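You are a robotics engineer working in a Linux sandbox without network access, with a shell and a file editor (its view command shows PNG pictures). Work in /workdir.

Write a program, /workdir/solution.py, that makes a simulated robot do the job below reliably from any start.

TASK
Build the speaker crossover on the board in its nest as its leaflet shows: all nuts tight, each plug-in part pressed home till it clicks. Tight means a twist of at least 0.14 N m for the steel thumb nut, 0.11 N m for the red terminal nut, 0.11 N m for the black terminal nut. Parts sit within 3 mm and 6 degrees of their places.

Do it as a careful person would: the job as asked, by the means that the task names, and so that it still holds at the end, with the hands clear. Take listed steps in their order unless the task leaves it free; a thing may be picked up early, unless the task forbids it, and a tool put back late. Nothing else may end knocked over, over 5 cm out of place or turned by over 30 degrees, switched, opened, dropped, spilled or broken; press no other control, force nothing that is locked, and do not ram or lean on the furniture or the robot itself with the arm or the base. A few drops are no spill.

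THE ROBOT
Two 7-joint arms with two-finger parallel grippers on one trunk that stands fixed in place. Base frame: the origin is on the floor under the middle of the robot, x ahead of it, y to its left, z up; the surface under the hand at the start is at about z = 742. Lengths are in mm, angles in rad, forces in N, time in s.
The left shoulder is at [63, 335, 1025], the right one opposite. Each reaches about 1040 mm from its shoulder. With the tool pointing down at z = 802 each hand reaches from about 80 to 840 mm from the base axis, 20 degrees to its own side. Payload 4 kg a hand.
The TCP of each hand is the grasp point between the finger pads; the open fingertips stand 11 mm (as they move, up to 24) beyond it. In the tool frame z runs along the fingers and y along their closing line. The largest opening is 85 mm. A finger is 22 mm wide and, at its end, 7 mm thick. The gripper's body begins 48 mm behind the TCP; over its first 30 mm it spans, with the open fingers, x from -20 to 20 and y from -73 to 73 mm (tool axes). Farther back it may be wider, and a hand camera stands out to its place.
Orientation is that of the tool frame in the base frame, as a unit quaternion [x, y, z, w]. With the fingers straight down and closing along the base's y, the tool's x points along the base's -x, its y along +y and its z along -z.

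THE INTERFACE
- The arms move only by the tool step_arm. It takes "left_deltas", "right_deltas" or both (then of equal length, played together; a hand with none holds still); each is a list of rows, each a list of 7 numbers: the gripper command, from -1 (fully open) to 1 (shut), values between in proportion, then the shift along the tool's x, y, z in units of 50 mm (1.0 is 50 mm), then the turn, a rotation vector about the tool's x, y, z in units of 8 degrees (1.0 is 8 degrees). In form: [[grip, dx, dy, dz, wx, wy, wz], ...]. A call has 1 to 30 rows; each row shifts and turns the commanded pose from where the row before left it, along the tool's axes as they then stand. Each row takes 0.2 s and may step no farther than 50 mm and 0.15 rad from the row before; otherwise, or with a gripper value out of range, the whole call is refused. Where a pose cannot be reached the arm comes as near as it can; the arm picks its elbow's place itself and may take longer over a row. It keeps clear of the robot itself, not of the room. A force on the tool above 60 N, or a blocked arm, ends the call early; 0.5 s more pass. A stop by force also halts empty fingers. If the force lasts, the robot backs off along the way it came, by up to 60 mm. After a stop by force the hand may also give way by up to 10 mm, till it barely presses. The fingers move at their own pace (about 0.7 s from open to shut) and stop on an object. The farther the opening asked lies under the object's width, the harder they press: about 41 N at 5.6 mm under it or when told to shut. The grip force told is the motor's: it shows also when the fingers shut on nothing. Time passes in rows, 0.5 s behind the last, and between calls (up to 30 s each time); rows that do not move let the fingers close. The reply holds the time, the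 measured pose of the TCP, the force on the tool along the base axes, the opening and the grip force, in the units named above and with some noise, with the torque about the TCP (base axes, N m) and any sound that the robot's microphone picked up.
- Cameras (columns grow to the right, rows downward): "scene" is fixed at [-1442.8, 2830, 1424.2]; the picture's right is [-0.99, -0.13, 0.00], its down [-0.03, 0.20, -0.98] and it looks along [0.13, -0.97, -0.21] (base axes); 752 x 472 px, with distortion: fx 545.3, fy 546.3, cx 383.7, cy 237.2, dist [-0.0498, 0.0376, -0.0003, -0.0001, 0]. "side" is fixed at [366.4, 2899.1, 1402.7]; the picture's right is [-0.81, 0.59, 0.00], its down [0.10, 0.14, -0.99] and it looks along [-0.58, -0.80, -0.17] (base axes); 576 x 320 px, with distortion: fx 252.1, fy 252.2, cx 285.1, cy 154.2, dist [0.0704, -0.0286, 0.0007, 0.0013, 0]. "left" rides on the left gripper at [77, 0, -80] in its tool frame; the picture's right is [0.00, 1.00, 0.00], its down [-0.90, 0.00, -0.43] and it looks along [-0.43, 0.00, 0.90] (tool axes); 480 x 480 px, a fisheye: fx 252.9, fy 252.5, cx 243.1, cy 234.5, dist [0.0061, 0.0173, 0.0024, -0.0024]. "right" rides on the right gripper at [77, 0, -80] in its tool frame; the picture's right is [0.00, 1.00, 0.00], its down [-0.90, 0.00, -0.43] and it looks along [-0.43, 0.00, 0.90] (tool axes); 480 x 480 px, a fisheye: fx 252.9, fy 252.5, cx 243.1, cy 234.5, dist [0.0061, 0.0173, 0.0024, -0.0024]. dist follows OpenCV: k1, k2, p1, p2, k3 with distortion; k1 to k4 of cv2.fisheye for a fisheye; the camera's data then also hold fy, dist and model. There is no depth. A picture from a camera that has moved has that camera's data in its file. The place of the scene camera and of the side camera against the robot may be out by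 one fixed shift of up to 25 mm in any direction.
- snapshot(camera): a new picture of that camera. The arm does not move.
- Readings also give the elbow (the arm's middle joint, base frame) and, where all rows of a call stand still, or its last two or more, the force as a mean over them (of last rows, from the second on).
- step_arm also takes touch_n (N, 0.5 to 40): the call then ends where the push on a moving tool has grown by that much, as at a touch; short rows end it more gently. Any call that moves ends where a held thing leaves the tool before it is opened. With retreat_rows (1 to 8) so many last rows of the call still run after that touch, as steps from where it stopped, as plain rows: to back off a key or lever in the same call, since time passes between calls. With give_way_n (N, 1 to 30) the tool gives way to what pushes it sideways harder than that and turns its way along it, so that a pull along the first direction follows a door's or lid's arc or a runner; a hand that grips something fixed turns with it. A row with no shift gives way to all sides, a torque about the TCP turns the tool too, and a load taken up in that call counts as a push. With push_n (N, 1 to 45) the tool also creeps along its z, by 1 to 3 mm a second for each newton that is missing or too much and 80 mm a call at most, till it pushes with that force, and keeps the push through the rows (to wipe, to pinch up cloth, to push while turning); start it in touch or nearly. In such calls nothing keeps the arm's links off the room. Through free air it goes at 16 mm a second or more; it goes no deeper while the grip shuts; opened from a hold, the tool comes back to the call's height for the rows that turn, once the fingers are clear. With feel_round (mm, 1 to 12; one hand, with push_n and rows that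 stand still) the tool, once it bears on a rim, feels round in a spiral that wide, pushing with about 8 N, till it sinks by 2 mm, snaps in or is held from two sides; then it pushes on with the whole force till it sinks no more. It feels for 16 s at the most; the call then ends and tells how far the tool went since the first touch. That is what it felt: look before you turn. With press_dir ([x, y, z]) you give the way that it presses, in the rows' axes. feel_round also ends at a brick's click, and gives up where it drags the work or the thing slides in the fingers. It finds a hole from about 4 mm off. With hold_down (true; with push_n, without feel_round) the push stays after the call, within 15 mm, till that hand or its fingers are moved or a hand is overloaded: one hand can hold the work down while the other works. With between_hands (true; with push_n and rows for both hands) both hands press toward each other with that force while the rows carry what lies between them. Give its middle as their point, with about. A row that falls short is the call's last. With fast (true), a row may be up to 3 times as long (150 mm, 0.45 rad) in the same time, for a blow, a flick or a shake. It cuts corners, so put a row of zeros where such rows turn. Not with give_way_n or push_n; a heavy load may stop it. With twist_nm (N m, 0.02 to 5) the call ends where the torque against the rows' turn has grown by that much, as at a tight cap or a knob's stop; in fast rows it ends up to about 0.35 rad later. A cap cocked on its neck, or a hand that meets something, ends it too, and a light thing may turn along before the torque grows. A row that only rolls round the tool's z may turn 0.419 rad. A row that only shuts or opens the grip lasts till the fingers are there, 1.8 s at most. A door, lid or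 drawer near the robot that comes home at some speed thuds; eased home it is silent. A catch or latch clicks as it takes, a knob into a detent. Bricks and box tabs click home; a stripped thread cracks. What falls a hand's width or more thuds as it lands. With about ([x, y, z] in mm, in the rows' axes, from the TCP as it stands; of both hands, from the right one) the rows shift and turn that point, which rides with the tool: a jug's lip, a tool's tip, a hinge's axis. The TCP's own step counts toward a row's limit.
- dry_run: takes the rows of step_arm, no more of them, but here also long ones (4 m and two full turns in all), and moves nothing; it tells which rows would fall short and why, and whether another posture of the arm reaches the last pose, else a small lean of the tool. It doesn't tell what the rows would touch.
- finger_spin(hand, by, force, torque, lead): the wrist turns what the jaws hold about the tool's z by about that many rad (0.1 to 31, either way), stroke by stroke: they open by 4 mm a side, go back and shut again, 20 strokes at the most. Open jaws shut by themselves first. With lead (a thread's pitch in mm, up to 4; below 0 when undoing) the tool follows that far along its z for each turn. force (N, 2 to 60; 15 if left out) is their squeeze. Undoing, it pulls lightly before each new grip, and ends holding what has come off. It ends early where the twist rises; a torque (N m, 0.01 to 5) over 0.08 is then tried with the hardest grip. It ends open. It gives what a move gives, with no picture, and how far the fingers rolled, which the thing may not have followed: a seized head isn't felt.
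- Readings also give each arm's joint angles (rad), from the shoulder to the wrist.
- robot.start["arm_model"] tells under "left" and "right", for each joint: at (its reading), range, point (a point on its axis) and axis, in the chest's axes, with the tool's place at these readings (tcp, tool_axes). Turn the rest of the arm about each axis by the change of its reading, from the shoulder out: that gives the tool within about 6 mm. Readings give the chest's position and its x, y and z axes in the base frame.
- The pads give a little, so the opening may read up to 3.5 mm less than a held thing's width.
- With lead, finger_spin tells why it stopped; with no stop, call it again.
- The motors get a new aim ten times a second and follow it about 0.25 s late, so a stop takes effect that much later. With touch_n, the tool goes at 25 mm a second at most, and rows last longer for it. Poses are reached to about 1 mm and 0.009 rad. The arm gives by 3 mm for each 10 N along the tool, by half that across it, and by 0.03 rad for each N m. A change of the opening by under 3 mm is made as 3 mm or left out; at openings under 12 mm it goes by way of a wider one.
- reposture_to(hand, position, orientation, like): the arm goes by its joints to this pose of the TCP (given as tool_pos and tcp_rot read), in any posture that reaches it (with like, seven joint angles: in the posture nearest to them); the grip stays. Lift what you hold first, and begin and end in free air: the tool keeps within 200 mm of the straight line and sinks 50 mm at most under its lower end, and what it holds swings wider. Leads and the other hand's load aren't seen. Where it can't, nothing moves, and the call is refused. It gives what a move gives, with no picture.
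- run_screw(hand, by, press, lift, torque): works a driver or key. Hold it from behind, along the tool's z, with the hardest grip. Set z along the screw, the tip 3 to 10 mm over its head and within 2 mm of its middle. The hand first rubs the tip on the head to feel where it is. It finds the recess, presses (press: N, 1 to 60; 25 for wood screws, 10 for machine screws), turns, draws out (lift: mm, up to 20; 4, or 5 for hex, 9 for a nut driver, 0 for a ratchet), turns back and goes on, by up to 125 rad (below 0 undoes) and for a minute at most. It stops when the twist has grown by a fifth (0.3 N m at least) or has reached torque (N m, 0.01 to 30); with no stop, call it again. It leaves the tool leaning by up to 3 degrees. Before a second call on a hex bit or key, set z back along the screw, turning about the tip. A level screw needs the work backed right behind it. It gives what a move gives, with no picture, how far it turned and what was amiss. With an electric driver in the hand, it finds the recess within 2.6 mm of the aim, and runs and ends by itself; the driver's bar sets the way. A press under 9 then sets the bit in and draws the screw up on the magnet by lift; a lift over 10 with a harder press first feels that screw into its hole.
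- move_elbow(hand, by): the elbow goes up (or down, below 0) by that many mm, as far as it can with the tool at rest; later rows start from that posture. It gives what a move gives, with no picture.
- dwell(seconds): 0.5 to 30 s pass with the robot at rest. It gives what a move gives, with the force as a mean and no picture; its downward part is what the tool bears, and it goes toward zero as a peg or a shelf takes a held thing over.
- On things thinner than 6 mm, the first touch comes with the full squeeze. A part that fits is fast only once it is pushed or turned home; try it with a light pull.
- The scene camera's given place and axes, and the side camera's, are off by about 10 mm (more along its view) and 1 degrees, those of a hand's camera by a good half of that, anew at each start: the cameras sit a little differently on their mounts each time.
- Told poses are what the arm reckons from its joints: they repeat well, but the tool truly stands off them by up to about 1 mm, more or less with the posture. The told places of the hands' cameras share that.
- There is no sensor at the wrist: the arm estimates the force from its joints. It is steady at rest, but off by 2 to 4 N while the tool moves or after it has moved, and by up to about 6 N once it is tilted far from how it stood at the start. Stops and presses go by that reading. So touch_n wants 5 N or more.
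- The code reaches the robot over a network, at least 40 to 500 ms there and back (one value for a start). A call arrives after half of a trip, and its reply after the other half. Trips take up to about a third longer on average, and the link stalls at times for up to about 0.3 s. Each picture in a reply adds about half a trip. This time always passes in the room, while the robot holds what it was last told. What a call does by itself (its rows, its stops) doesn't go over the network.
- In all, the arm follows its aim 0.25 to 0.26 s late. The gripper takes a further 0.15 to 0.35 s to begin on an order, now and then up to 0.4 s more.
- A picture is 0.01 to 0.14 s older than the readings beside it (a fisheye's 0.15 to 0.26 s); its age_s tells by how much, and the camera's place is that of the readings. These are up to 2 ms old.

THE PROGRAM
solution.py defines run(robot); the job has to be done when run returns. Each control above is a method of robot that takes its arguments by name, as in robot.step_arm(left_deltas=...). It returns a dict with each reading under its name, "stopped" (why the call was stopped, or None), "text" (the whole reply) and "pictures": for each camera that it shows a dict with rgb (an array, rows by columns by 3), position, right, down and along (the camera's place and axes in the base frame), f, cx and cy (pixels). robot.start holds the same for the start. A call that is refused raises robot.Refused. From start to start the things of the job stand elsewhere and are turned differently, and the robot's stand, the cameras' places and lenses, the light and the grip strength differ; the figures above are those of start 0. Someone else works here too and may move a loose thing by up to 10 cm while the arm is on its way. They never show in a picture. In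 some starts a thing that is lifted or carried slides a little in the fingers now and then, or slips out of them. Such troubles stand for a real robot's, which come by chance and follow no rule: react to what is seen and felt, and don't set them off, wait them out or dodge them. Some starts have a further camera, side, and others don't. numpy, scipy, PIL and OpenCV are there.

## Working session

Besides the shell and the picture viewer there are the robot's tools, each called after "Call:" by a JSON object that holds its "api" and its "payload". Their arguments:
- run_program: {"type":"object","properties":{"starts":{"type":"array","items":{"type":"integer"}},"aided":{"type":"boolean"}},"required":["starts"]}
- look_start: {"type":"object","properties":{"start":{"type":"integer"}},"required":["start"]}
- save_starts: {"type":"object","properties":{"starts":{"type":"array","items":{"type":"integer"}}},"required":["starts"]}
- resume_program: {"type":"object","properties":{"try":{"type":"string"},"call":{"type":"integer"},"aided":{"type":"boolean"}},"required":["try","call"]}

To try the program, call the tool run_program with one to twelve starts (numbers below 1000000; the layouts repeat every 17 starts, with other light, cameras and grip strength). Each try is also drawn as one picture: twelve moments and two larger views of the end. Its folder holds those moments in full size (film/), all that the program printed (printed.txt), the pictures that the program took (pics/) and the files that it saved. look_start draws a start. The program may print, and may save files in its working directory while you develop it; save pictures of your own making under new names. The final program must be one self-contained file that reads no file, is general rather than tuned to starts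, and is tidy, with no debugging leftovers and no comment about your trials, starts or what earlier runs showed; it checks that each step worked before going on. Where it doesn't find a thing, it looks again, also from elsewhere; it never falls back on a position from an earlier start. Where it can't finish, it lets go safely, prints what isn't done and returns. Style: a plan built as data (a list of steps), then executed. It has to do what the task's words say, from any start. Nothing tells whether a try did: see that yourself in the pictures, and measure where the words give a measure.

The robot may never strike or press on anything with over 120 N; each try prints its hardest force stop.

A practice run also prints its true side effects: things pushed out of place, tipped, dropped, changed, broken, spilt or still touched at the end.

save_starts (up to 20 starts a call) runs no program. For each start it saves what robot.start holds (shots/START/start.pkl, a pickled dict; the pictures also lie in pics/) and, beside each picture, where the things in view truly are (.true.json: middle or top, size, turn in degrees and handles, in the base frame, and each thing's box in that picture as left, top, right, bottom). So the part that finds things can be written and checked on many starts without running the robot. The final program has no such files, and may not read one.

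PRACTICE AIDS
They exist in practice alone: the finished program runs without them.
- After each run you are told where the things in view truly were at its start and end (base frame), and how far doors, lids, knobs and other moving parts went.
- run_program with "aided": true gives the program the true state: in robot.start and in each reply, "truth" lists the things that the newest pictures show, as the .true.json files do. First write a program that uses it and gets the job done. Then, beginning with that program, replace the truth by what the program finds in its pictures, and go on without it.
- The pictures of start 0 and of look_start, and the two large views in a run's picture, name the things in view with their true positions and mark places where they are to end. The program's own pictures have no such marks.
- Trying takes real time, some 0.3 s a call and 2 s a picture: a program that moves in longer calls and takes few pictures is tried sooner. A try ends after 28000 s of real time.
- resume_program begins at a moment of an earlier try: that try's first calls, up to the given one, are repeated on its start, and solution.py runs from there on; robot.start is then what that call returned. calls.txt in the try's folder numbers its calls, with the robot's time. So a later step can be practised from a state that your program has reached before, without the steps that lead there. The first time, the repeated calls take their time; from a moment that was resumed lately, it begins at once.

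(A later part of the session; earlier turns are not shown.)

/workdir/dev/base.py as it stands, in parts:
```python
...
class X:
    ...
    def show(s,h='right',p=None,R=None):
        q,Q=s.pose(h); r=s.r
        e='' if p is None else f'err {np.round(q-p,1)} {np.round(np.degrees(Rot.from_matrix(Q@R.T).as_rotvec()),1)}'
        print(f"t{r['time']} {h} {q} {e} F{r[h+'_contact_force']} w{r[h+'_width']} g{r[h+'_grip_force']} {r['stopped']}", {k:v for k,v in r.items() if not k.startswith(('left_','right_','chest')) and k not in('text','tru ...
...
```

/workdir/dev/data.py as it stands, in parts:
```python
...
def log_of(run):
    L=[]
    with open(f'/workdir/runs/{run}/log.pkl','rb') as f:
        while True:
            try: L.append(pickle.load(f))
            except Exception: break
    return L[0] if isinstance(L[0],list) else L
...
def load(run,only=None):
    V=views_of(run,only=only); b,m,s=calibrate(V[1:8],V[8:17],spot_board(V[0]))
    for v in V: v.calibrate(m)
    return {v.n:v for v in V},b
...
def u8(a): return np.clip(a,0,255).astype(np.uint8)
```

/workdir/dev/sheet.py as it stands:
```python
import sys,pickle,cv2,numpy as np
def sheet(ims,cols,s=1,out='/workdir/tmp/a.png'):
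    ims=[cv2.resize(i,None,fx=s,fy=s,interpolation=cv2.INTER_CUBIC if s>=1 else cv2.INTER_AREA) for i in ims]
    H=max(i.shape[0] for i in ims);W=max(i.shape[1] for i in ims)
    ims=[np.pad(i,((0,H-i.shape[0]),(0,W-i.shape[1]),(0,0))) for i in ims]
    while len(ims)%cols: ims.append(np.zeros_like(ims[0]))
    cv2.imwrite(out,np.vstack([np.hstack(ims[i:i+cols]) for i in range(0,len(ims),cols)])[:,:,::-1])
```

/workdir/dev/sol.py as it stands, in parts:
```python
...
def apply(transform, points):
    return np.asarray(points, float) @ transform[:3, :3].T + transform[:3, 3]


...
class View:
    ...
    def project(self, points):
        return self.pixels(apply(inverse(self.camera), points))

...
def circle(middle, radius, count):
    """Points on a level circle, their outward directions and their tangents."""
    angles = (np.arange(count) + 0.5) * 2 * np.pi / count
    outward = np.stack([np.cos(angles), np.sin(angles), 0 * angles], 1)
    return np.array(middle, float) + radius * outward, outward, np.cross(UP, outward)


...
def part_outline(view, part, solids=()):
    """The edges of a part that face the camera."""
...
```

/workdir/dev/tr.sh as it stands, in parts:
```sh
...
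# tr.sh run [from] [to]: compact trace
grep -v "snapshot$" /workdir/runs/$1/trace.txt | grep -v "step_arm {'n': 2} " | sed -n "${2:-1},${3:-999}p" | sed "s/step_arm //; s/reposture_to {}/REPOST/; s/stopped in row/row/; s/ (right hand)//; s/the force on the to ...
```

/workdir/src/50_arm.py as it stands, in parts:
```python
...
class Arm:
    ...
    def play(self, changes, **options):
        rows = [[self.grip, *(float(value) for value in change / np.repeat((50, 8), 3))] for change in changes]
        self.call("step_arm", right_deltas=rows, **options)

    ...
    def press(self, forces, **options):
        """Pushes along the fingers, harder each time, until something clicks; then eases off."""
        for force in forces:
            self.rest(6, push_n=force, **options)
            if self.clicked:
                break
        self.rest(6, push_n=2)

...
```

```bash
cd /workdir; show(){ sed -n "$2,$3p" runs/012_start$1/trace.txt | grep -v "snapshot$" | grep -v "step_arm {'n': 2} " | sed "s/step_arm //; s/reposture_to {}/REPOST/; s/stopped in row/row/; s/ (right hand)//; s/the force on the tool changed by as much as was asked.*now l\?/TOUCH/; s/too=//; s/con=/F/; s/'//g; s/, /,/g; s/; the commanded.*//" | cut -c1-175; echo; }
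show 526 84 160; show 527 670 678; show 528 141 147; show 528 311 318; show 529 285 291; show 529 835 841
```

```text
#60 t105.6 {n: 8,touch_n: 12} [358.6,-693.5,781.6] F[-0.9,-2.4,2.3] wid=36.8 gri=0.1  
   see <black terminal nut [ 358.8 -693.7  749.7] top=[0. 0. 1.] x=3 []> 0.86 [  0.06  -0.14  -0.01   0.     0.   -11.9 ] ERR [-0.2 -0.7  0.7]
#63 t108.1 {n: 4,touch_n: 8} [358.8,-693.7,774.6] F[-0.6,-1.6,1.3] wid=36.8 gri=0.0  
#64 t109.5 {n: 1} [358.8,-693.9,774.7] F[-0.5,-2.7,2.7] wid=19.6 gri=36.3  
#65 t111.3 {n: 6} [358.5,-694.5,864.6] F[-1.5,-1.2,0.2] wid=0.0 gri=29.8 row 6: the held thing left the tool
   TROUBLE the black terminal nut slipped out
#66 t112.9 {n: 1} [358.7,-694.5,864.7] F[-1.4,-1.1,-0.2] wid=85.2 gri=0.1  
#67 t114.4 REPOST [309.3,-694.1,903.6] F[-0.3,-0.7,-1.6] wid=85.2 gri=0.1  
#70 t122.4 REPOST [369.7,-633.5,904.1] F[-2.1,-1.7,-0.3] wid=85.2 gri=0.0  
   found <black terminal nut [ 258.8 -707.7  749.7] top=[0. 0. 1.] x=4 [1.07 0.36 0.74 0.59]> ERR [-0.2 -0.7 -0.3]
   move <black terminal nut [ 258.8 -707.7  749.7] top=[0. 0. 1.] x=4 [1.07 0.36 0.74 0.59]> 20 [-1.09  0.5   0.    1.84 -0.    0.8   1.17] None
#73 t125.7 {n: 1} [369.7,-633.6,904.2] F[-2.2,-1.7,-0.4] wid=36.4 gri=0.1  
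#74 t132.6 REPOST [259.1,-707.3,864.4] F[0.7,-1.8,-0.2] wid=36.4 gri=0.0  
   see <black terminal nut [ 258.8 -707.9  749.7] top=[0. 0. 1.] x=4 []> 0.63 [-0.   -0.21  0.    0.    0.    0.03] ERR [-0.2 -0.9 -0.3]
#77 t134.9 {n: 3} [258.0,-708.4,820.3] F[0.4,-1.6,1.0] wid=36.4 gri=0.2  
#78 t137.2 {n: 8,touch_n: 12} [258.8,-707.8,781.7] F[-2.1,-1.9,2.6] wid=36.4 gri=0.1  
   see <black terminal nut [ 258.6 -707.9  749.7] top=[0. 0. 1.] x=4 []> 0.63 [-0.19 -0.02 -0.    0.    0.    0.01] ERR [-0.4 -0.9 -0.3]
#81 t139.7 {n: 4,touch_n: 8} [257.9,-706.9,774.1] F[-0.6,-3.4,0.5] wid=36.4 gri=0.1  
#82 t141.0 {n: 1} [258.8,-707.4,774.5] F[-1.5,-1.5,0.2] wid=19.2 gri=37.2  
#83 t143.0 {n: 7} [258.2,-707.0,864.8] F[-1.2,-0.9,-0.1] wid=19.2 gri=36.3  
#84 t146.9 REPOST [506.2,-363.3,864.2] F[-1.0,-2.7,0.6] wid=19.2 gri=36.6  
#85 t148.1 {n: 3} [505.8,-363.4,831.8] F[-1.6,-1.2,0.8] wid=19.2 gri=37.3  
   hold -0.03 0.13 -1.37 0.75 ERR [-3.1 -0.8 -3.9]
   local [-0.   -0.16  0.01  0.    0.    0.03] 0.94 259
#88 t150.6 {n: 4,touch_n: 10} [506.4,-363.4,824.3] F[-2.1,-0.8,1.8] wid=19.2 gri=36.5  
#89 t151.6 {n: 2,touch_n: 10} [505.5,-363.3,820.5] F[0.1,-1.8,-0.9] wid=19.2 gri=37.1  
#90 t152.6 {n: 2,touch_n: 10} [505.8,-363.2,818.8] F[0.1,-1.2,1.0] wid=19.2 gri=36.6  
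   lined up [ -0.28  -0.26 -12.29   0.11  -0.23  -0.2 ]
#91 t153.7 {n: 3,touch_n: 8} [506.7,-364.1,817.4] F[-2.4,-1.5,-0.7] wid=19.2 gri=37.2 row 3: TOUCH 
#92 t155.2 {n: 14,touch_n: 6} [506.5,-363.7,817.4] F[-1.8,-1.0,-0.5] wid=19.2 gri=37.0 row 4: TOUCH 
#93 t156.7 {n: 14,touch_n: 6} [506.7,-363.8,817.4] F[-1.2,-1.2,-0.2] wid=19.2 gri=36.9 row 5: TOUCH 
   MISSED [  0.62   0.34 -10.89  -0.23   0.22  -0.31]
#94 t173.9 {n: 6,push_n: 10,feel_round: 2.5} [507.9,-360.3,817.3] F[-6.9,3.7,10.3] wid=19.2 gri=36.6  {the right tool went since the first touch: [1.1,3.6,-0.3]}
#95 t175.6 {n: 6,push_n: 2} [510.0,-362.9,817.6] F[-1.3,0.3,2.9] wid=19.2 gri=37.2  
   set on [  3.92  -0.56 -11.09   0.23   0.34   0.03]
#96 t176.4 {n: 1} [505.6,-362.6,830.6] F[-1.5,-2.1,-0.4] wid=19.2 gri=36.6  
   hold -0.06 0.0 -1.04 0.75 ERR [-2.5 -0.4 -3.4]
   local [ 0.58 -0.31  0.22  0.    0.   -0.  ] 0.95 259
#99 t178.7 {n: 3,touch_n: 10} [506.1,-364.5,825.3] F[-1.3,-1.3,-0.7] wid=19.2 gri=37.2  
#100 t179.9 {n: 3,touch_n: 10} [506.8,-363.8,819.9] F[-1.8,-1.3,0.9] wid=19.2 gri=37.3  
#101 t180.7 {n: 1,touch_n: 10} [507.5,-362.9,818.9] F[-0.7,-1.0,0.9] wid=19.2 gri=36.5  
   lined up [  0.84  -0.84 -12.17  -0.23  -0.    -0.  ]
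#102 t182.0 {n: 3,touch_n: 8} [507.3,-363.7,817.3] F[0.3,-1.4,1.7] wid=19.2 gri=37.4 row 3: TOUCH 
#103 t183.5 {n: 14,touch_n: 6} [507.3,-363.7,817.3] F[0.0,-1.5,0.8] wid=19.2 gri=36.9 row 5: TOUCH 
#104 t185.0 {n: 14,touch_n: 6} [507.5,-363.7,817.3] F[0.2,-3.0,0.5] wid=19.2 gri=37.0 row 5: TOUCH 
   MISSED [  0.84  -0.04 -10.57   0.11  -0.    -0.  ]
#105 t194.7 {n: 6,push_n: 10,feel_round: 2.5} [506.9,-375.0,807.4] F[-0.3,-1.5,0.8] wid=19.2 gri=37.3 row 6: it sank and bears again,or is held from two sides
#106 t196.4 {n: 6,push_n: 2} [507.2,-375.0,807.3] F[-1.8,-1.0,3.6] wid=19.2 gri=36.6  
   set on [ 0.54 11.26 -0.57  0.23 -0.12 -0.12]
#107 t197.6 {n: 1} [507.1,-375.1,805.8] F[-0.1,-1.5,0.3] wid=28.8 gri=0.1  
#108 t198.8 {n: 3,touch_n: 10} [506.3,-363.3,808.2] F[0.5,-2.0,0.5] wid=28.8 gri=0.1  
#109 t201.2 finger_spin {by: 16,force: 20,torque: 0.18,lead: 1.0} [506.3,-363.2,808.1] F[0.8,-2.0,0.4] wid=0.0 gri=29.6 the jaws are shut,and hold nothing {fingers rolled: 0.0
   spun [-0.11  0.55  0.98] 0
#110 t202.9 {n: 1} [506.3,-363.2,808.1] F[0.5,-2.0,0.6] wid=28.8 gri=0.1  
#111 t204.1 {n: 3} [506.6,-364.3,830.8] F[-1.7,-2.3,0.3] wid=28.8 gri=0.0  
   local [-0.14  0.29  0.18  0.    0.   -0.01] 0.92 259
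   mounted [-0.62 -0.11  0.36 -0.36 -0.2   0.  ] 0.34 4.56 ERR [-3.4 16.5 11.2]
   TROUBLE the black terminal nut is not home
#114 t206.4 {n: 3} [506.4,-364.4,864.6] F[-0.7,-0.5,-1.7] wid=28.8 gri=0.0  
#115 t208.1 {n: 1} [506.6,-364.4,864.8] F[-0.6,-0.7,-1.6] wid=85.2 gri=0.0  
#116 t209.6 REPOST [446.2,-363.9,904.1] F[0.6,-0.6,0.7] wid=85.2 gri=0.0  

   see <blue capacitor [ 510.9 -174.1  752.9] top=[0. 0. 1.] x=153 []> 0.76 [ 0.47  0.23 -0.02 -0.    0.    1.3 ] ERR [-0.1  0.9 -0.1]
#496 t1664.1 {n: 4,touch_n: 8} [511.8,-173.7,774.7] F[-0.6,1.4,-0.9] wid=29.6 gri=0.0  
#497 t1665.5 {n: 1} [511.6,-174.6,775.2] F[-0.6,1.9,-1.5] wid=13.9 gri=50.9  
#498 t1667.4 {n: 6} [512.2,-174.1,863.8] F[-1.9,-1.2,-1.0] wid=0.0 gri=41.0 row 6: the held thing left the tool
   TROUBLE the blue capacitor slipped out
#499 t1669.1 {n: 1} [512.1,-174.1,863.6] F[-1.8,-1.2,-0.8] wid=85.3 gri=0.0  
#500 t1670.8 REPOST [451.5,-174.2,902.6] F[-0.5,0.5,-0.6] wid=85.3 gri=0.1  

   see <red terminal nut [ 305.9 -762.3  749.1] top=[0. 0. 1.] x=28 []> 0.86 [ 0.61 -0.1  -0.01  0.    0.   13.33] ERR [ 0.9 -0.3  0.1]
#103 t357.2 {n: 4,touch_n: 8} [305.5,-762.1,774.2] F[-2.0,-1.4,-0.8] wid=36.4 gri=0.1  
#104 t358.7 {n: 1} [305.5,-762.1,774.3] F[-2.2,-1.4,-0.7] wid=20.0 gri=41.9  
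#105 t360.5 {n: 6} [305.8,-762.4,865.2] F[-1.1,-0.2,-0.7] wid=20.0 gri=41.5  
#106 t362.1 REPOST [347.4,-731.1,864.5] F[-0.8,-0.6,-1.1] wid=0.0 gri=34.0 stopped: the held thing left the tool
   TROUBLE the red terminal nut slipped out
#107 t363.9 {n: 1} [344.6,-733.6,864.5] F[-1.5,-1.1,-1.0] wid=85.2 gri=0.0  

   see <small coil [ 717.2 -481.7  751.1] top=[0. 0. 1.] x=-7 []> 0.78 [ 0.16 -0.43 -0.01  0.    0.   -6.92] ERR [1.2 0.3 0.1]
#232 t733.2 {n: 3,touch_n: 8} [716.6,-482.5,772.2] F[-0.7,0.5,0.4] wid=50.0 gri=0.1  
#233 t734.6 {n: 1} [716.6,-482.4,772.5] F[-0.9,0.9,0.3] wid=33.6 gri=41.8  
#234 t736.6 {n: 7} [716.5,-482.3,864.5] F[-0.8,-1.1,-1.0] wid=0.0 gri=31.5 row 7: the held thing left the tool
   TROUBLE the small coil slipped out
#235 t738.5 {n: 1} [716.6,-482.3,864.7] F[-0.3,-1.3,-1.2] wid=85.2 gri=0.0  

   see <small coil [ 437.7 -469.9  749.4] top=[-0.1   0.01  0.99] x=-1 []> 0.81 [ 0.31  0.71 -0.28 -0.18 -0.96  0.42] ERR [ 1.7  0.1 -0.6]
#209 t726.2 {n: 4,touch_n: 8} [437.5,-470.3,764.8] F[0.1,0.4,-0.3] wid=49.7 gri=0.0  
#210 t728.3 {n: 1} [437.5,-470.3,764.9] F[0.1,0.0,0.0] wid=34.1 gri=50.4  
#211 t730.5 {n: 7} [437.6,-469.4,864.8] F[-1.0,0.1,0.2] wid=34.1 gri=50.8  
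#212 t732.7 REPOST [413.2,-649.5,865.3] F[-1.3,0.9,-0.3] wid=0.0 gri=39.9 stopped: the held thing left the tool
   TROUBLE the small coil slipped out
#213 t734.7 {n: 1} [413.4,-649.1,865.1] F[-1.3,0.9,-0.5] wid=85.3 gri=0.1  

   see <red capacitor [ 409.9 -655.9  751.2] top=[ 0.99 -0.12 -0.  ] x=83 []> 0.95 [ 0.03  0.05 -1.4  -0.    0.6   0.  ] ERR [-1.1 -0.9  0.2]
#623 t1988.2 {n: 4,touch_n: 8} [419.6,-657.6,767.4] F[1.2,3.5,-0.5] wid=56.7 gri=0.1  
#624 t1989.8 {n: 1} [419.6,-657.5,768.2] F[0.4,3.2,1.8] wid=40.0 gri=50.7  
#625 t1992.0 {n: 7} [419.2,-656.8,859.6] F[-0.8,3.8,-2.2] wid=40.0 gri=50.8  
#626 t2001.6 REPOST [403.2,-642.2,854.0] F[-3.2,-2.7,0.6] wid=0.0 gri=38.0 stopped: the held thing left the tool
   TROUBLE the red capacitor slipped out
#627 t2003.5 {n: 1} [403.3,-642.2,854.3] F[-3.2,-2.5,0.4] wid=84.8 gri=0.1  
```

```bash
cd /workdir; cat > dev/show.sh <<'E'
#!/bin/bash
# show.sh RUN from to [cols]: compact trace by line numbers
sed -n "$2,$3p" /workdir/runs/$1/trace.txt | grep -v "snapshot$" | grep -v "step_arm {'n': 2} " | sed "s/step_arm //; s/reposture_to {}/REPOST/; s/stopped in row/row/; s/ (right hand)//; s/the force on the tool changed by as much as was asked.*now l\?/TOUCH/; s/too=//; s/con=/F/; s/'//g; s/, /,/g; s/; the commanded.*//; s/{hardest press.*//" | cut -c1-${4:-175}
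E
chmod +x dev/show.sh; dev/show.sh 012_start529 903 1006 | grep -v "touch_n: 12\|{n: [137]} "; cat dev/aid.py; sed -n 1,200p tmp/botv.py | head -40
```

```text
#674 t2097.0 REPOST [310.0,-683.0,903.1] F[-1.7,0.9,0.3] wid=85.3 gri=0.1  
#677 t2105.8 REPOST [370.6,-622.1,903.1] F[-2.2,0.7,-0.5] wid=85.3 gri=0.0  
   found <orange HIGH plug [ 329.6 -691.1  750.2] top=[1.   0.05 0.  ] x=3 [1.61 0.7  0.96 0.98]>
   move <orange HIGH plug [ 329.6 -691.1  750.2] top=[1.   0.05 0.  ] x=3 [1.61 0.7  0.96 0.98]> 14 [-0.64  0.91  0.    1.27  0.4   1.51  0.55] [-0.59  1.17  0.    0.88  0.52 
#681 t2116.2 REPOST [345.5,-690.4,859.3] F[-0.8,4.2,0.4] wid=29.9 gri=0.1  
   see <orange HIGH plug [ 329.8 -691.1  750.2] top=[1.   0.03 0.  ] x=2 []> 0.88 [ 0.01 -0.01  0.17  1.46  0.   -0.  ]
   see <orange HIGH plug [ 328.7 -691.3  750.2] top=[0.99 0.1  0.  ] x=6 []> 0.93 [ 0.02 -0.21 -1.09 -4.32  0.    0.  ]
#688 t2125.0 {n: 4,touch_n: 8} [344.9,-690.1,768.3] F[-1.8,3.8,-0.6] wid=29.9 gri=0.0  
#691 t2140.1 REPOST [368.9,-714.6,854.5] F[-1.6,4.7,-1.8] wid=14.0 gri=50.2  
#692 t2141.7 {n: 4} [368.6,-715.1,788.3] F[-1.3,3.8,-1.0] wid=14.0 gri=50.2  
#693 t2143.8 {n: 6,touch_n: 8} [369.8,-714.0,771.5] F[-1.1,4.6,1.0] wid=14.0 gri=51.1  
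#694 t2146.4 {n: 9,touch_n: 6} [368.4,-715.1,765.3] F[-2.8,3.2,4.0] wid=14.0 gri=51.2  
   see <orange HIGH plug [ 350.6 -716.1  750.2] top=[-0.  0.  1.] x=-179 []> 1.0 [-0.59  0.18  1.15 -0.28 -0.05 -1.29]
#698 t2152.1 {n: 6} [368.6,-715.0,853.6] F[-2.8,6.6,-1.6] wid=29.6 gri=0.1  
   move <orange HIGH plug [ 350.6 -716.1  750.2] top=[-0.  0.  1.] x=-179 []> 14 [-0.93  0.6   0.    1.65 -0.    0.89  0.95] None
#700 t2164.3 REPOST [350.6,-716.2,863.8] F[-1.1,1.4,1.4] wid=29.6 gri=0.1  
   see <orange HIGH plug [ 350.3 -716.6  750.2] top=[-0.  0.  1.] x=-179 []> 1.0 [ 0.33  0.47  0.   -0.   -0.   -0.58]
   see <orange HIGH plug [ 350.  -716.8  750.2] top=[-0.  0.  1.] x=-178 []> 0.86 [ 0.29  0.22 -0.   -0.   -0.    0.99]
#707 t2173.2 {n: 4,touch_n: 8} [349.7,-716.8,773.1] F[-1.9,0.6,0.5] wid=29.6 gri=0.1  
#710 t2181.0 REPOST [507.4,-541.5,863.6] F[-2.2,0.4,-0.8] wid=14.0 gri=50.6  
#711 t2182.6 {n: 4} [506.3,-542.0,813.5] F[-1.1,1.2,-0.3] wid=14.0 gri=50.9  
   hold -0.13 0.09 2.48 0.8
   local [ 0.83 -0.74 -0.01  0.    0.   -0.03] 0.99 176
#714 t2186.1 {n: 5,touch_n: 10} [507.0,-542.6,805.9] F[-0.3,1.7,0.3] wid=14.0 gri=50.9  
#715 t2187.3 {n: 2,touch_n: 10} [507.4,-542.8,801.8] F[-1.2,2.2,0.7] wid=14.0 gri=51.0  
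#716 t2188.3 {n: 1,touch_n: 10} [507.3,-542.7,799.6] F[-1.2,1.4,1.0] wid=14.0 gri=50.3  
   lined up [-0.2  -0.18 -6.61  0.    0.02  0.26]
#717 t2191.4 {n: 10,touch_n: 6} [507.5,-542.4,793.0] F[-1.8,0.5,0.7] wid=14.0 gri=51.0 row 10: TOUCH 
   set on [ 0.14  0.02 -0.01  0.    0.02  0.26]
#718 t2193.4 {n: 6,push_n: 18} [507.6,-542.4,793.0] F[-7.2,3.3,20.1] wid=14.0 gri=50.4  
#719 t2195.4 {n: 6,push_n: 30} [507.6,-542.4,792.9] F[-9.5,4.7,29.1] wid=14.0 gri=50.8  
#720 t2197.4 {n: 6,push_n: 2} [507.6,-542.4,792.9] F[-2.5,2.6,3.3] wid=14.0 gri=50.7  
#722 t2200.4 {n: 4} [507.4,-542.1,816.6] F[-1.7,2.0,-2.8] wid=22.9 gri=0.0  
#724 t2203.5 {n: 3,touch_n: 8} [507.2,-542.9,807.5] F[-2.4,1.9,0.9] wid=0.0 gri=41.0  
#725 t2205.7 {n: 7,touch_n: 6} [508.1,-542.0,804.3] F[-2.6,2.1,3.4] wid=0.0 gri=41.1  
#726 t2207.3 {n: 4,touch_n: 6} [508.2,-542.1,804.2] F[-2.7,4.1,8.1] wid=0.0 gri=40.7  
#727 t2208.9 {n: 4,touch_n: 6} [508.2,-542.1,804.2] F[-3.2,4.1,13.1] wid=0.0 gri=41.0  
   on top -0.0
#728 t2210.9 {n: 6,push_n: 35} [508.1,-542.1,804.0] F[-9.9,6.8,35.0] wid=0.0 gri=41.1  
#729 t2212.9 {n: 6,push_n: 45} [508.2,-542.0,803.9] F[-13.5,8.1,46.0] wid=0.0 gri=40.5  
#730 t2214.9 {n: 6,push_n: 45} [508.2,-542.0,803.9] F[-13.0,8.0,44.5] wid=0.0 gri=40.5  
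#731 t2217.1 {n: 6,push_n: 2} [506.9,-542.5,803.9] F[-1.2,1.7,2.3] wid=0.0 gri=40.4  
   pressed False -0.3
   local [ 0.74 -0.8   0.45  0.    0.   -0.  ] 0.99 167
   mounted [-0.35  0.03  0.69 -0.21 -0.67  0.08] 0.97 1.38
   TROUBLE the orange HIGH plug is not home
#739 t2226.6 REPOST [507.2,-542.0,864.5] F[-1.5,2.5,-1.8] wid=22.9 gri=0.0  
#740 t2231.0 {n: 18,touch_n: 10} [506.9,-541.8,791.8] F[-1.5,2.1,0.1] wid=22.9 gri=0.0  
#744 t2236.2 {n: 3,touch_n: 8} [507.5,-541.9,807.9] F[-1.8,-0.9,0.3] wid=0.0 gri=40.3  
#745 t2238.7 {n: 7,touch_n: 6} [507.5,-542.1,804.0] F[-3.2,0.1,0.6] wid=0.0 gri=40.9 row 7: TOUCH 
   on top -0.2
#746 t2240.7 {n: 6,push_n: 35} [507.8,-542.1,803.7] F[-12.8,3.9,36.6] wid=0.0 gri=40.5  
#747 t2242.8 {n: 6,push_n: 45} [507.8,-542.1,803.6] F[-15.5,5.1,45.7] wid=0.0 gri=41.0  
#748 t2244.8 {n: 6,push_n: 45} [507.9,-542.1,803.6] F[-15.0,4.9,43.9] wid=0.0 gri=41.5  
#749 t2246.8 {n: 6,push_n: 2} [507.0,-542.3,804.0] F[-2.7,2.0,3.2] wid=0.0 gri=40.7  
   pressed False -0.2
   local [ 0.91 -0.89  0.08  0.    0.    0.03] 0.99 167
   mounted [-0.55  0.18  0.78 -0.11 -0.71  0.07] 0.86 1.29
   TROUBLE the orange HIGH plug is not home
def kind_of(name):
    for key,k in (('red t',RED_NUT),('black t',BLACK_NUT),('thumb',THUMB_NUT),('large',LARGE_COIL),('medium',MEDIUM_COIL),('small',SMALL_COIL),('disc',DISC),('red cap',RED_CAP),('yellow',YELLOW_CAP),('blue',BLUE_CAP),('resis',RESISTOR),('fuse',FUSE),('green',LOW_PLUG),('orange',HIGH_PLUG)):
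        if key in name: return k
def part_of(t): return Part(kind_of(t['name']),frame(t['centre'],turn((0,0,t['yaw']))@turn((90*(t['tilt']>45),0,0))))
def leaflet_at(board,x=170,y=0,yaw=0): return Solid.spanning((0,-212,0),(12,212,260)).within(board@frame((x,y,-18),turn((0,0,yaw)))@frame(axes=turn((0,30,0))))
import sys;sys.path.insert(0,'/workdir/dev')
from data import *
import re
D=pickle.load(open('tmp/cal11.pkl','rb'))
def overlay(v,p,label,solids=(),S=5,R=42):
    c=v.project(p.frame[:3,3]).astype(int); rgb=np.pad(v.rgb,((R,R),(R,R),(0,0)))
    im=cv2.resize(u8(rgb[c[1]:c[1]+2*R,c[0]:c[0]+2*R]),None,fx=S,fy=S,interpolation=cv2.INTER_CUBIC)
    o=part_outline(v,p,solids); P=lambda q: tuple(np.rint((q-c+R+.5)*S-.5).astype(int))
    for q in v.project(apply(p.frame,o.points)): cv2.circle(im,P(q),1,(0,255,0),-1)
    for q in match_edges(v,o,inverse(v.camera)@p.frame,2)[1]: cv2.circle(im,P(q),1,(255,0,255),-1)
    cv2.putText(im,label,(3,14),0,.5,(255,255,255)); return im
def parse(line):
    mm=re.match(r'\s+see <(.*?) \[(.*?)\] top=\[(.*?)\] x=(-?\d+)',line)
    kind=[k for k in KINDS if k.name==mm[1]][0]; pos=np.array(mm[2].split(),float); top=unit(np.array(mm[3].split(),float)); x=turn((0,0,float(mm[4])))[:,0]
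    return Part(kind,frame(pos,nearest_axes([x,np.cross(top,x),top])))
if __name__=='__main__':
  ims=[]
  for r in (515,517,519,521,518):
    b,m=D[r]; V={v.n:v for v in views_of(f'011_start{r}',m)}; T=open(f'runs/011_start{r}/trace.txt').read().split('\n'); bench=Bench(b)
    for i,l in enumerate(T):
        if l.startswith('   see') and 'touch_n\': 8' in T[i+1]:
            p=parse(l); v=V[int(T[i-1][1:].split()[0])]
            if p.turns_to_go==0:
                p,s=fit_resting([v],p,bench,[],(3,2)); ims.append(overlay(v,p,f'{r} {v.n} {s:.2f}'))
  sheet(ims[:9],3)
```

View /workdir/runs/012_start522/film.png

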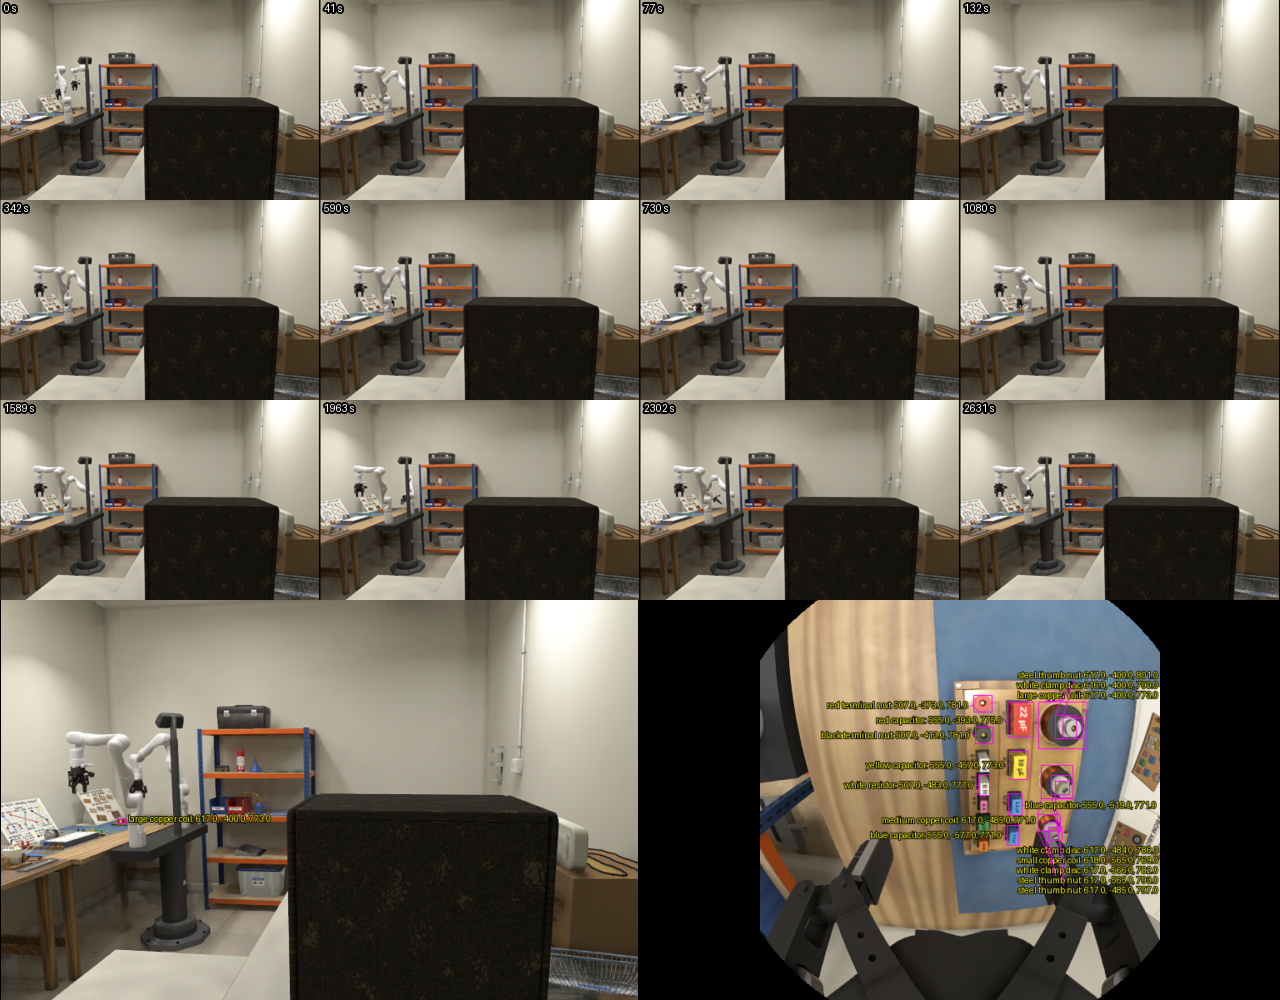

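```bash
cd /workdir; cat >> dev/data.py <<'E'
def crop(v,point,label='',mm=26,size=250,part=None,solids=()):
    "a crop of a view round a 3-D point, with a part's outline"
    point=np.array(point,float); c=v.project(point); R=mm*253/np.linalg.norm(point-v.eye); S=size/(2*R)
    M=np.array([[S,0,size/2-S*c[0]],[0,S,size/2-S*c[1]]]); im=cv2.warpAffine(u8(v.rgb),M,(size,size),flags=cv2.INTER_CUBIC)
    if part is not None:
        o=part_outline(v,part,solids)
        for q in v.project(apply(part.frame,o.points)): cv2.circle(im,tuple(np.rint(M@np.r_[q,1]).astype(int)),1,(0,255,0),-1)
    cv2.putText(im,f'{v.n} {label}',(3,14),0,.45,(255,255,255)); return im
def snaps(run,a,b): return [n for n,(name,_,_) in enumerate(log_of(run)) if name=='snapshot' and a<=n<=b]
E
cat > tmp/l1.py <<'E'
import sys; sys.path.insert(0,'/workdir/dev')
from data import *
ims=[]
r='012_start529'; N=snaps(r,674,740); V,b=load(r,N); print(N)
P={676:(329.6,-691,750),679:(329.6,-691,750),683:(329.6,-691,750),687:(329,-691,750),697:(350,-716,750),702:(350,-716,750),706:(350,-716,750),713:(507,-542,790),735:(507,-542,770)}
for n in N:
    k=min(P,key=lambda m:abs(m-n)); ims.append(crop(V[n],P[k]))
ims=ims[:10]
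r='012_start526'; N=snaps(r,66,114); V,b=load(r,N); print(N)
for n in N: ims.append(crop(V[n],(258.8,-707.7,750) if n<83 else (506,-363,806) if n<110 else (509,-379,771)))
sheet(ims,5,1)
E
python3 tmp/l1.py
```

```text
[676, 679, 683, 687, 697, 702, 706, 713, 736]
[69, 72, 76, 80, 87, 98, 113]
```

View /workdir/tmp/a.png

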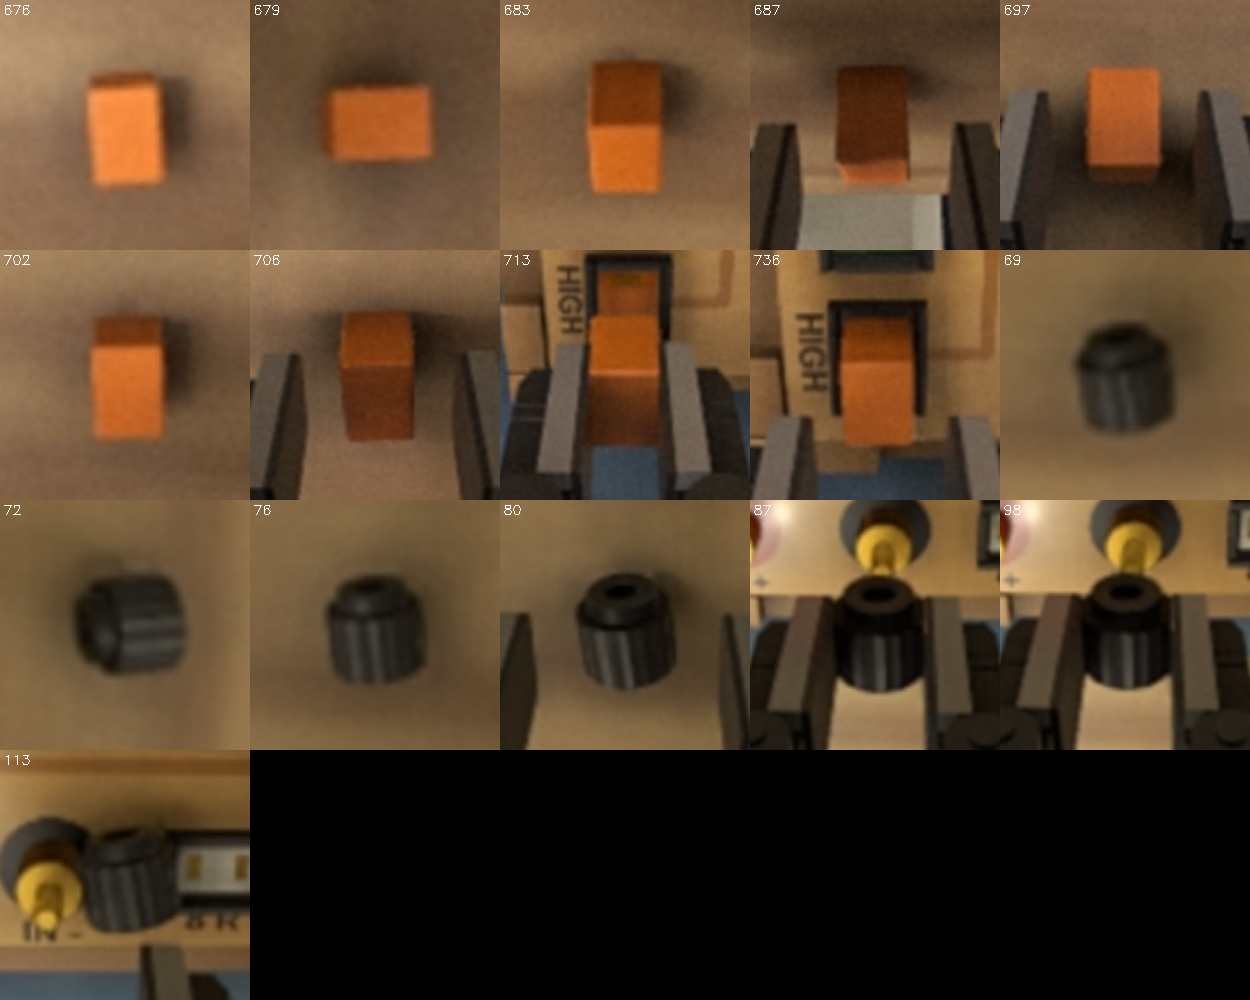

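```bash
cd /workdir; F='grep -v touch_n:.1[02]'; dev/show.sh 012_start523 1252 1298 150| $F; echo; dev/show.sh 012_start533 1082 1102 150 | $F; echo;  dev/show.sh 012_start532 1064 1085 150 | $F; echo; dev/show.sh 012_start528 668 712 150 | $F; echo; dev/show.sh 012_start530 938 956 150| $F
```

```text
   hold 0.18 -0.43 1.85 0.86
   local [0.33 0.35 0.21 0.   0.   0.  ] 0.99 101
   lined up [-0.7  -0.71 -7.38  0.   -0.44 -0.15]
#968 t2670.9 {n: 2,touch_n: 8} [555.9,-553.7,796.1] F[-0.7,-0.2,0.6] wid=16.0 gri=52.1  
#969 t2673.1 {n: 7,touch_n: 6} [556.5,-553.9,793.7] F[0.2,1.6,4.8] wid=16.0 gri=51.6  
#970 t2675.0 {n: 5,touch_n: 6} [556.5,-554.0,793.8] F[2.3,-0.3,0.2] wid=16.0 gri=51.9 row 5: TOUCH 
   set on [ 0.29 -0.71 -1.18  0.16 -0.11 -0.15]
#971 t2677.0 {n: 6,push_n: 18} [557.1,-554.2,793.5] F[-0.7,1.3,18.1] wid=16.0 gri=51.9  
#972 t2679.2 {n: 6,push_n: 30} [556.9,-554.0,792.5] F[-6.3,5.2,29.0] wid=16.0 gri=51.4  {heard: snap,hardest press of base,trunk or arm so far: 55 N}
#973 t2681.2 {n: 6,push_n: 2} [556.9,-554.1,792.6] F[3.1,2.3,2.9] wid=16.0 gri=51.1  
#974 t2682.7 {n: 1} [556.3,-554.4,791.8] F[0.8,0.4,1.2] wid=24.8 gri=0.0  
#975 t2684.3 {n: 4} [555.7,-552.9,819.8] F[-0.5,1.3,-1.0] wid=24.8 gri=0.1  
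   local [0.43 0.35 0.31 0.   0.   0.05] 0.83 150
   mounted [ 0.47 -0.18  2.52  0.16  1.67 -0.07] 0.94 2.47
   TROUBLE the green LOW plug is not home
#978 t2687.5 {n: 3} [556.6,-552.1,864.9] F[0.2,-0.2,-2.7] wid=24.8 gri=0.2  
#979 t2688.5 {n: 1} [556.6,-552.2,864.4] F[0.2,-0.1,-2.4] wid=24.8 gri=0.2  
#980 t2689.5 REPOST [556.6,-554.5,864.7] F[0.3,-0.4,0.1] wid=24.8 gri=0.1  
#982 t2694.9 {n: 1} [555.9,-552.9,794.2] F[-0.8,0.8,0.8] wid=24.8 gri=0.1  
#983 t2696.3 {n: 3} [556.3,-553.9,816.7] F[-0.3,-0.4,-0.7] wid=24.8 gri=0.1  
#984 t2697.7 {n: 1} [556.1,-553.5,816.5] F[0.0,-0.3,-0.7] wid=0.0 gri=41.4  
#985 t2699.1 {n: 3,touch_n: 8} [555.7,-552.8,809.3] F[0.2,0.5,-1.0] wid=0.0 gri=41.9  
#986 t2701.8 {n: 8,touch_n: 6} [556.0,-553.2,804.3] F[0.6,1.0,0.5] wid=0.0 gri=40.9 row 8: TOUCH 
   on top -0.28
#987 t2703.8 {n: 6,push_n: 35} [556.1,-553.2,804.0] F[-10.6,5.8,35.2] wid=0.0 gri=41.8  
#988 t2706.0 {n: 6,push_n: 2} [556.1,-553.2,804.3] F[0.8,1.2,0.5] wid=0.0 gri=41.7  
   pressed True -0.28
#989 t2707.5 {n: 3} [556.1,-553.5,812.5] F[-0.2,-0.6,-1.9] wid=0.0 gri=41.5  
#990 t2708.9 {n: 1} [556.1,-553.4,812.3] F[1.0,-1.6,-0.2] wid=24.8 gri=0.0  
#991 t2709.9 {n: 1} [556.2,-553.1,819.8] F[1.2,0.3,-0.3] wid=24.8 gri=0.0  
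   local [0.93 0.4  0.18 0.   0.   0.06] 0.85 150
   mounted [ 0.05 -0.1  -0.62  0.94 -1.09  0.23] 0.97 2.51
   STEP 17 pink fuse
#994 t2713.0 {n: 3} [556.4,-553.3,864.5] F[0.0,0.5,-1.8] wid=24.8 gri=0.0  
   move <pink fuse [ 454.7 -796.2  745.3] top=[-0.23  0.97 -0.  ] x=-167 [1.5  0.62 0.95 1.11]> 20 [-0.95  0.71 -0.45  1.86  1.56  0.67  1.14] [-0.55 
#995 t2714.7 {n: 1} [556.3,-553.4,864.0] F[0.3,0.6,-1.6] wid=36.0 gri=0.0  
#996 t2722.2 REPOST [450.8,-780.3,858.7] F[-1.5,-0.5,2.3] wid=36.0 gri=0.1  

   hold -0.03 -0.26 1.74 0.82
   local [ 0.59 -0.34 -0.04  0.    0.    0.07] 0.95 113
   lined up [ 0.2   0.01 -6.92  0.24  0.35 -0.01]
#832 t2374.3 {n: 10,touch_n: 6} [507.1,-504.6,795.5] F[0.8,0.9,2.6] wid=16.0 gri=37.3 row 10: TOUCH 
   set on [-0.08  0.11 -1.62 -0.16 -0.06 -0.09]
#833 t2376.2 {n: 6,push_n: 18} [507.4,-504.6,795.3] F[-3.3,2.4,17.9] wid=16.0 gri=37.7  
#834 t2378.2 {n: 6,push_n: 30} [507.2,-504.6,794.0] F[-6.7,4.0,28.9] wid=16.0 gri=37.8  {heard: snap}
#835 t2380.2 {n: 6,push_n: 2} [507.1,-504.6,794.1] F[0.8,1.6,4.1] wid=16.0 gri=37.7  
#836 t2381.5 {n: 1} [507.0,-504.6,792.8] F[0.8,0.5,1.9] wid=24.9 gri=0.2  
#837 t2383.1 {n: 4} [507.6,-504.8,820.8] F[-0.1,-1.1,-0.5] wid=24.9 gri=0.1  
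   local [ 0.52 -0.22 -0.07  0.    0.    0.09] 0.9 151
   mounted [ 0.37 -0.03  2.46  0.74  1.68  0.09] 0.89 2.18
   TROUBLE the green LOW plug is not home
#840 t2386.0 {n: 3} [507.7,-504.5,865.6] F[0.8,-0.5,0.2] wid=24.9 gri=0.1  

#807 t2131.7 {n: 4} [504.9,-590.5,811.8] F[1.6,2.1,-0.2] wid=14.0 gri=44.5  
   hold 0.88 0.04 3.18 0.9
   local [-0.03 -0.56  0.05  0.    0.   -0.01] 1.0 173
   lined up [ 0.49 -0.36 -6.15 -0.41 -0.04 -0.42]
#813 t2138.6 {n: 10,touch_n: 6} [505.2,-591.4,793.1] F[0.5,0.4,0.7] wid=14.0 gri=45.2 row 9: TOUCH 
   set on [-0.19 -0.16 -1.04 -0.4  -0.04  0.15]
#814 t2140.3 {n: 6,push_n: 18} [505.6,-591.5,792.9] F[-4.1,2.3,19.3] wid=14.0 gri=44.7  
#815 t2142.1 {n: 6,push_n: 30} [505.6,-591.6,792.0] F[-7.7,3.2,29.5] wid=14.0 gri=44.9  {heard: snap,hardest press of base,trunk or arm so far: 120 N}
#816 t2143.9 {n: 6,push_n: 2} [505.6,-591.5,792.0] F[0.6,-0.8,1.6] wid=14.0 gri=44.9  
#817 t2144.9 {n: 1} [505.6,-590.2,791.9] F[0.8,1.6,1.3] wid=22.9 gri=0.3  
#818 t2146.3 {n: 4} [505.3,-591.6,819.2] F[1.3,0.6,0.5] wid=22.9 gri=0.0  
   local [-0.05 -0.22 -0.07  0.    0.   -0.04] 0.97 168
   mounted [-0.7  -0.06  2.06  0.27 -1.41 -0.04] 0.92 1.3
   TROUBLE the orange HIGH plug is not home
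#821 t2148.6 {n: 3} [505.2,-591.3,864.6] F[1.9,1.4,-0.5] wid=22.9 gri=0.1  

   hold 1.37 0.5 2.86 0.68 ERR [0.8 0.1 2.9]
   local [ 0.21  0.2  -0.24  0.    0.    0.13] 0.85 48
   lined up [ -0.49   0.52 -13.63   0.23   0.46  -0.33]
#507 t1482.4 {n: 4,touch_n: 8} [616.0,-514.8,822.9] F[-2.4,-1.9,7.0] wid=21.6 gri=42.0  
#508 t1483.8 {n: 2,touch_n: 8} [616.1,-514.8,822.9] F[-0.3,-2.5,1.3] wid=21.6 gri=41.6 row 2: TOUCH 
#509 t1485.5 {n: 12,touch_n: 6} [616.1,-514.8,822.9] F[-0.1,-2.1,1.1] wid=21.6 gri=41.8 row 5: TOUCH 
#510 t1487.2 {n: 12,touch_n: 6} [616.1,-514.8,822.9] F[0.0,-2.2,1.1] wid=21.6 gri=41.9 row 5: TOUCH 
   MISSED [ 0.09  0.52 -8.53  0.11 -0.23  0.13]
#511 t1493.8 {n: 6,push_n: 10,feel_round: 2.5} [614.6,-514.5,822.6] F[0.5,-1.9,1.0] wid=21.6 gri=41.4 row 6: it sank and bears again,or is held from t
#512 t1495.7 {n: 6,push_n: 2} [614.6,-514.6,822.6] F[0.0,-1.7,2.7] wid=21.6 gri=41.6  
   set on [-1.41  0.32 -8.23 -0.8   1.14  0.7 ]
   hold 1.35 0.11 2.4 0.65 ERR [ 1.1 -0.2  2.6]
   local [-0.53  0.74  0.05  0.    0.    0.02] 0.91 47
   lined up [  0.85  -0.23 -15.23  -0.    -0.23   0.13]
#519 t1503.5 {n: 4,touch_n: 8} [615.3,-514.5,823.2] F[0.2,-0.4,0.3] wid=21.6 gri=42.3 row 4: TOUCH 
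#520 t1505.1 {n: 12,touch_n: 6} [615.4,-514.6,823.2] F[-0.3,-0.2,0.5] wid=21.6 gri=41.6 row 5: TOUCH 
#521 t1506.8 {n: 12,touch_n: 6} [615.5,-514.6,823.2] F[-0.3,0.1,0.7] wid=21.6 gri=41.7 row 5: TOUCH 
   MISSED [ 0.23  0.47 -8.53  0.23  0.11  0.13]
#522 t1524.2 {n: 6,push_n: 10,feel_round: 2.5} [615.9,-514.7,822.6] F[2.1,-1.4,6.3] wid=21.6 gri=41.4  {the right tool went since the first touch: [0.
#523 t1526.0 {n: 6,push_n: 2} [615.7,-514.7,822.6] F[3.0,-2.6,1.8] wid=21.6 gri=41.7  
   set on [ 0.42  0.57 -7.93 -0.23  0.11  0.36]
#524 t1527.7 {n: 1} [615.6,-514.7,822.6] F[-0.7,-1.2,0.4] wid=31.6 gri=0.0  
#527 t1591.7 finger_spin {by: 16,force: 20,torque: 0.21000000000000002,lead: 1.0} [615.9,-515.5,821.3] F[-0.4,-1.3,0.7] wid=32.4 gri=0.1  {fingers rol
   spun [-0.22 -1.26  6.  ] 0
#528 t1592.5 {n: 1} [615.9,-515.5,821.3] F[-0.3,-1.4,0.6] wid=32.4 gri=0.1  
#530 t1665.0 finger_spin {by: 16,force: 20,torque: 0.21000000000000002,lead: 1.0} [615.9,-515.0,818.5] F[-1.1,-1.7,-1.4] wid=32.4 gri=0.1  {fingers ro
   spun [-0.22 -0.76  3.2 ] 0
#531 t1665.8 {n: 1} [615.9,-515.0,818.5] F[-1.3,-1.7,-1.4] wid=32.4 gri=0.2  
#533 t1705.1 finger_spin {by: 16,force: 20,torque: 0.21000000000000002,lead: 1.0} [616.1,-514.3,818.1] F[-0.4,-3.5,1.1] wid=32.8 gri=0.1 the twist at 
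   spun [-0.02 -0.06  2.8 ] 1
#534 t1706.0 {n: 1} [616.0,-514.3,818.1] F[-0.4,-3.7,1.1] wid=32.8 gri=0.0  

   local [0.85 0.03 0.32 0.   0.   0.03] 0.98 195
   lined up [-0.35 -0.29 -6.96  0.08 -0.01  0.18]
#704 t2080.4 {n: 10,touch_n: 6} [506.8,-505.4,796.2] F[-2.4,-4.2,-0.3] wid=16.0 gri=41.4 row 9: TOUCH 
#705 t2082.0 {n: 7,touch_n: 6} [507.4,-504.9,796.8] F[-0.9,-2.2,0.0] wid=16.0 gri=41.6 row 4: TOUCH 
   MISSED [-0.36 -0.09 -3.56 -0.24 -0.18 -0.15]
#706 t2099.3 {n: 6,push_n: 10,feel_round: 2.5} [507.0,-505.3,794.3] F[-1.8,-4.6,9.9] wid=16.0 gri=41.9  {the right tool went since the first touch: [0
#707 t2101.2 {n: 6,push_n: 2} [506.7,-505.4,794.5] F[-0.4,-4.9,2.7] wid=16.0 gri=42.1  
   set on [-0.86 -0.79 -1.27 -0.4  -0.34 -0.63]
#708 t2103.2 {n: 6,push_n: 18} [506.9,-505.4,794.3] F[-4.5,-3.3,17.7] wid=16.0 gri=42.0  
#709 t2105.1 {n: 6,push_n: 30} [506.8,-505.3,793.2] F[-6.6,-3.6,29.1] wid=16.0 gri=42.1  {heard: snap}
#710 t2107.0 {n: 6,push_n: 2} [506.8,-505.3,793.2] F[1.2,-5.9,2.4] wid=16.0 gri=41.4  
#711 t2108.8 {n: 1} [506.8,-505.4,793.1] F[-0.8,-1.4,0.9] wid=24.8 gri=0.1  
#712 t2110.3 {n: 4} [506.9,-500.0,820.0] F[-0.9,-0.9,-0.2] wid=24.8 gri=0.0  
#713 t2111.3 {n: 1} [507.0,-504.0,819.7] F[-0.8,-0.9,0.5] wid=24.8 gri=0.2  
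```

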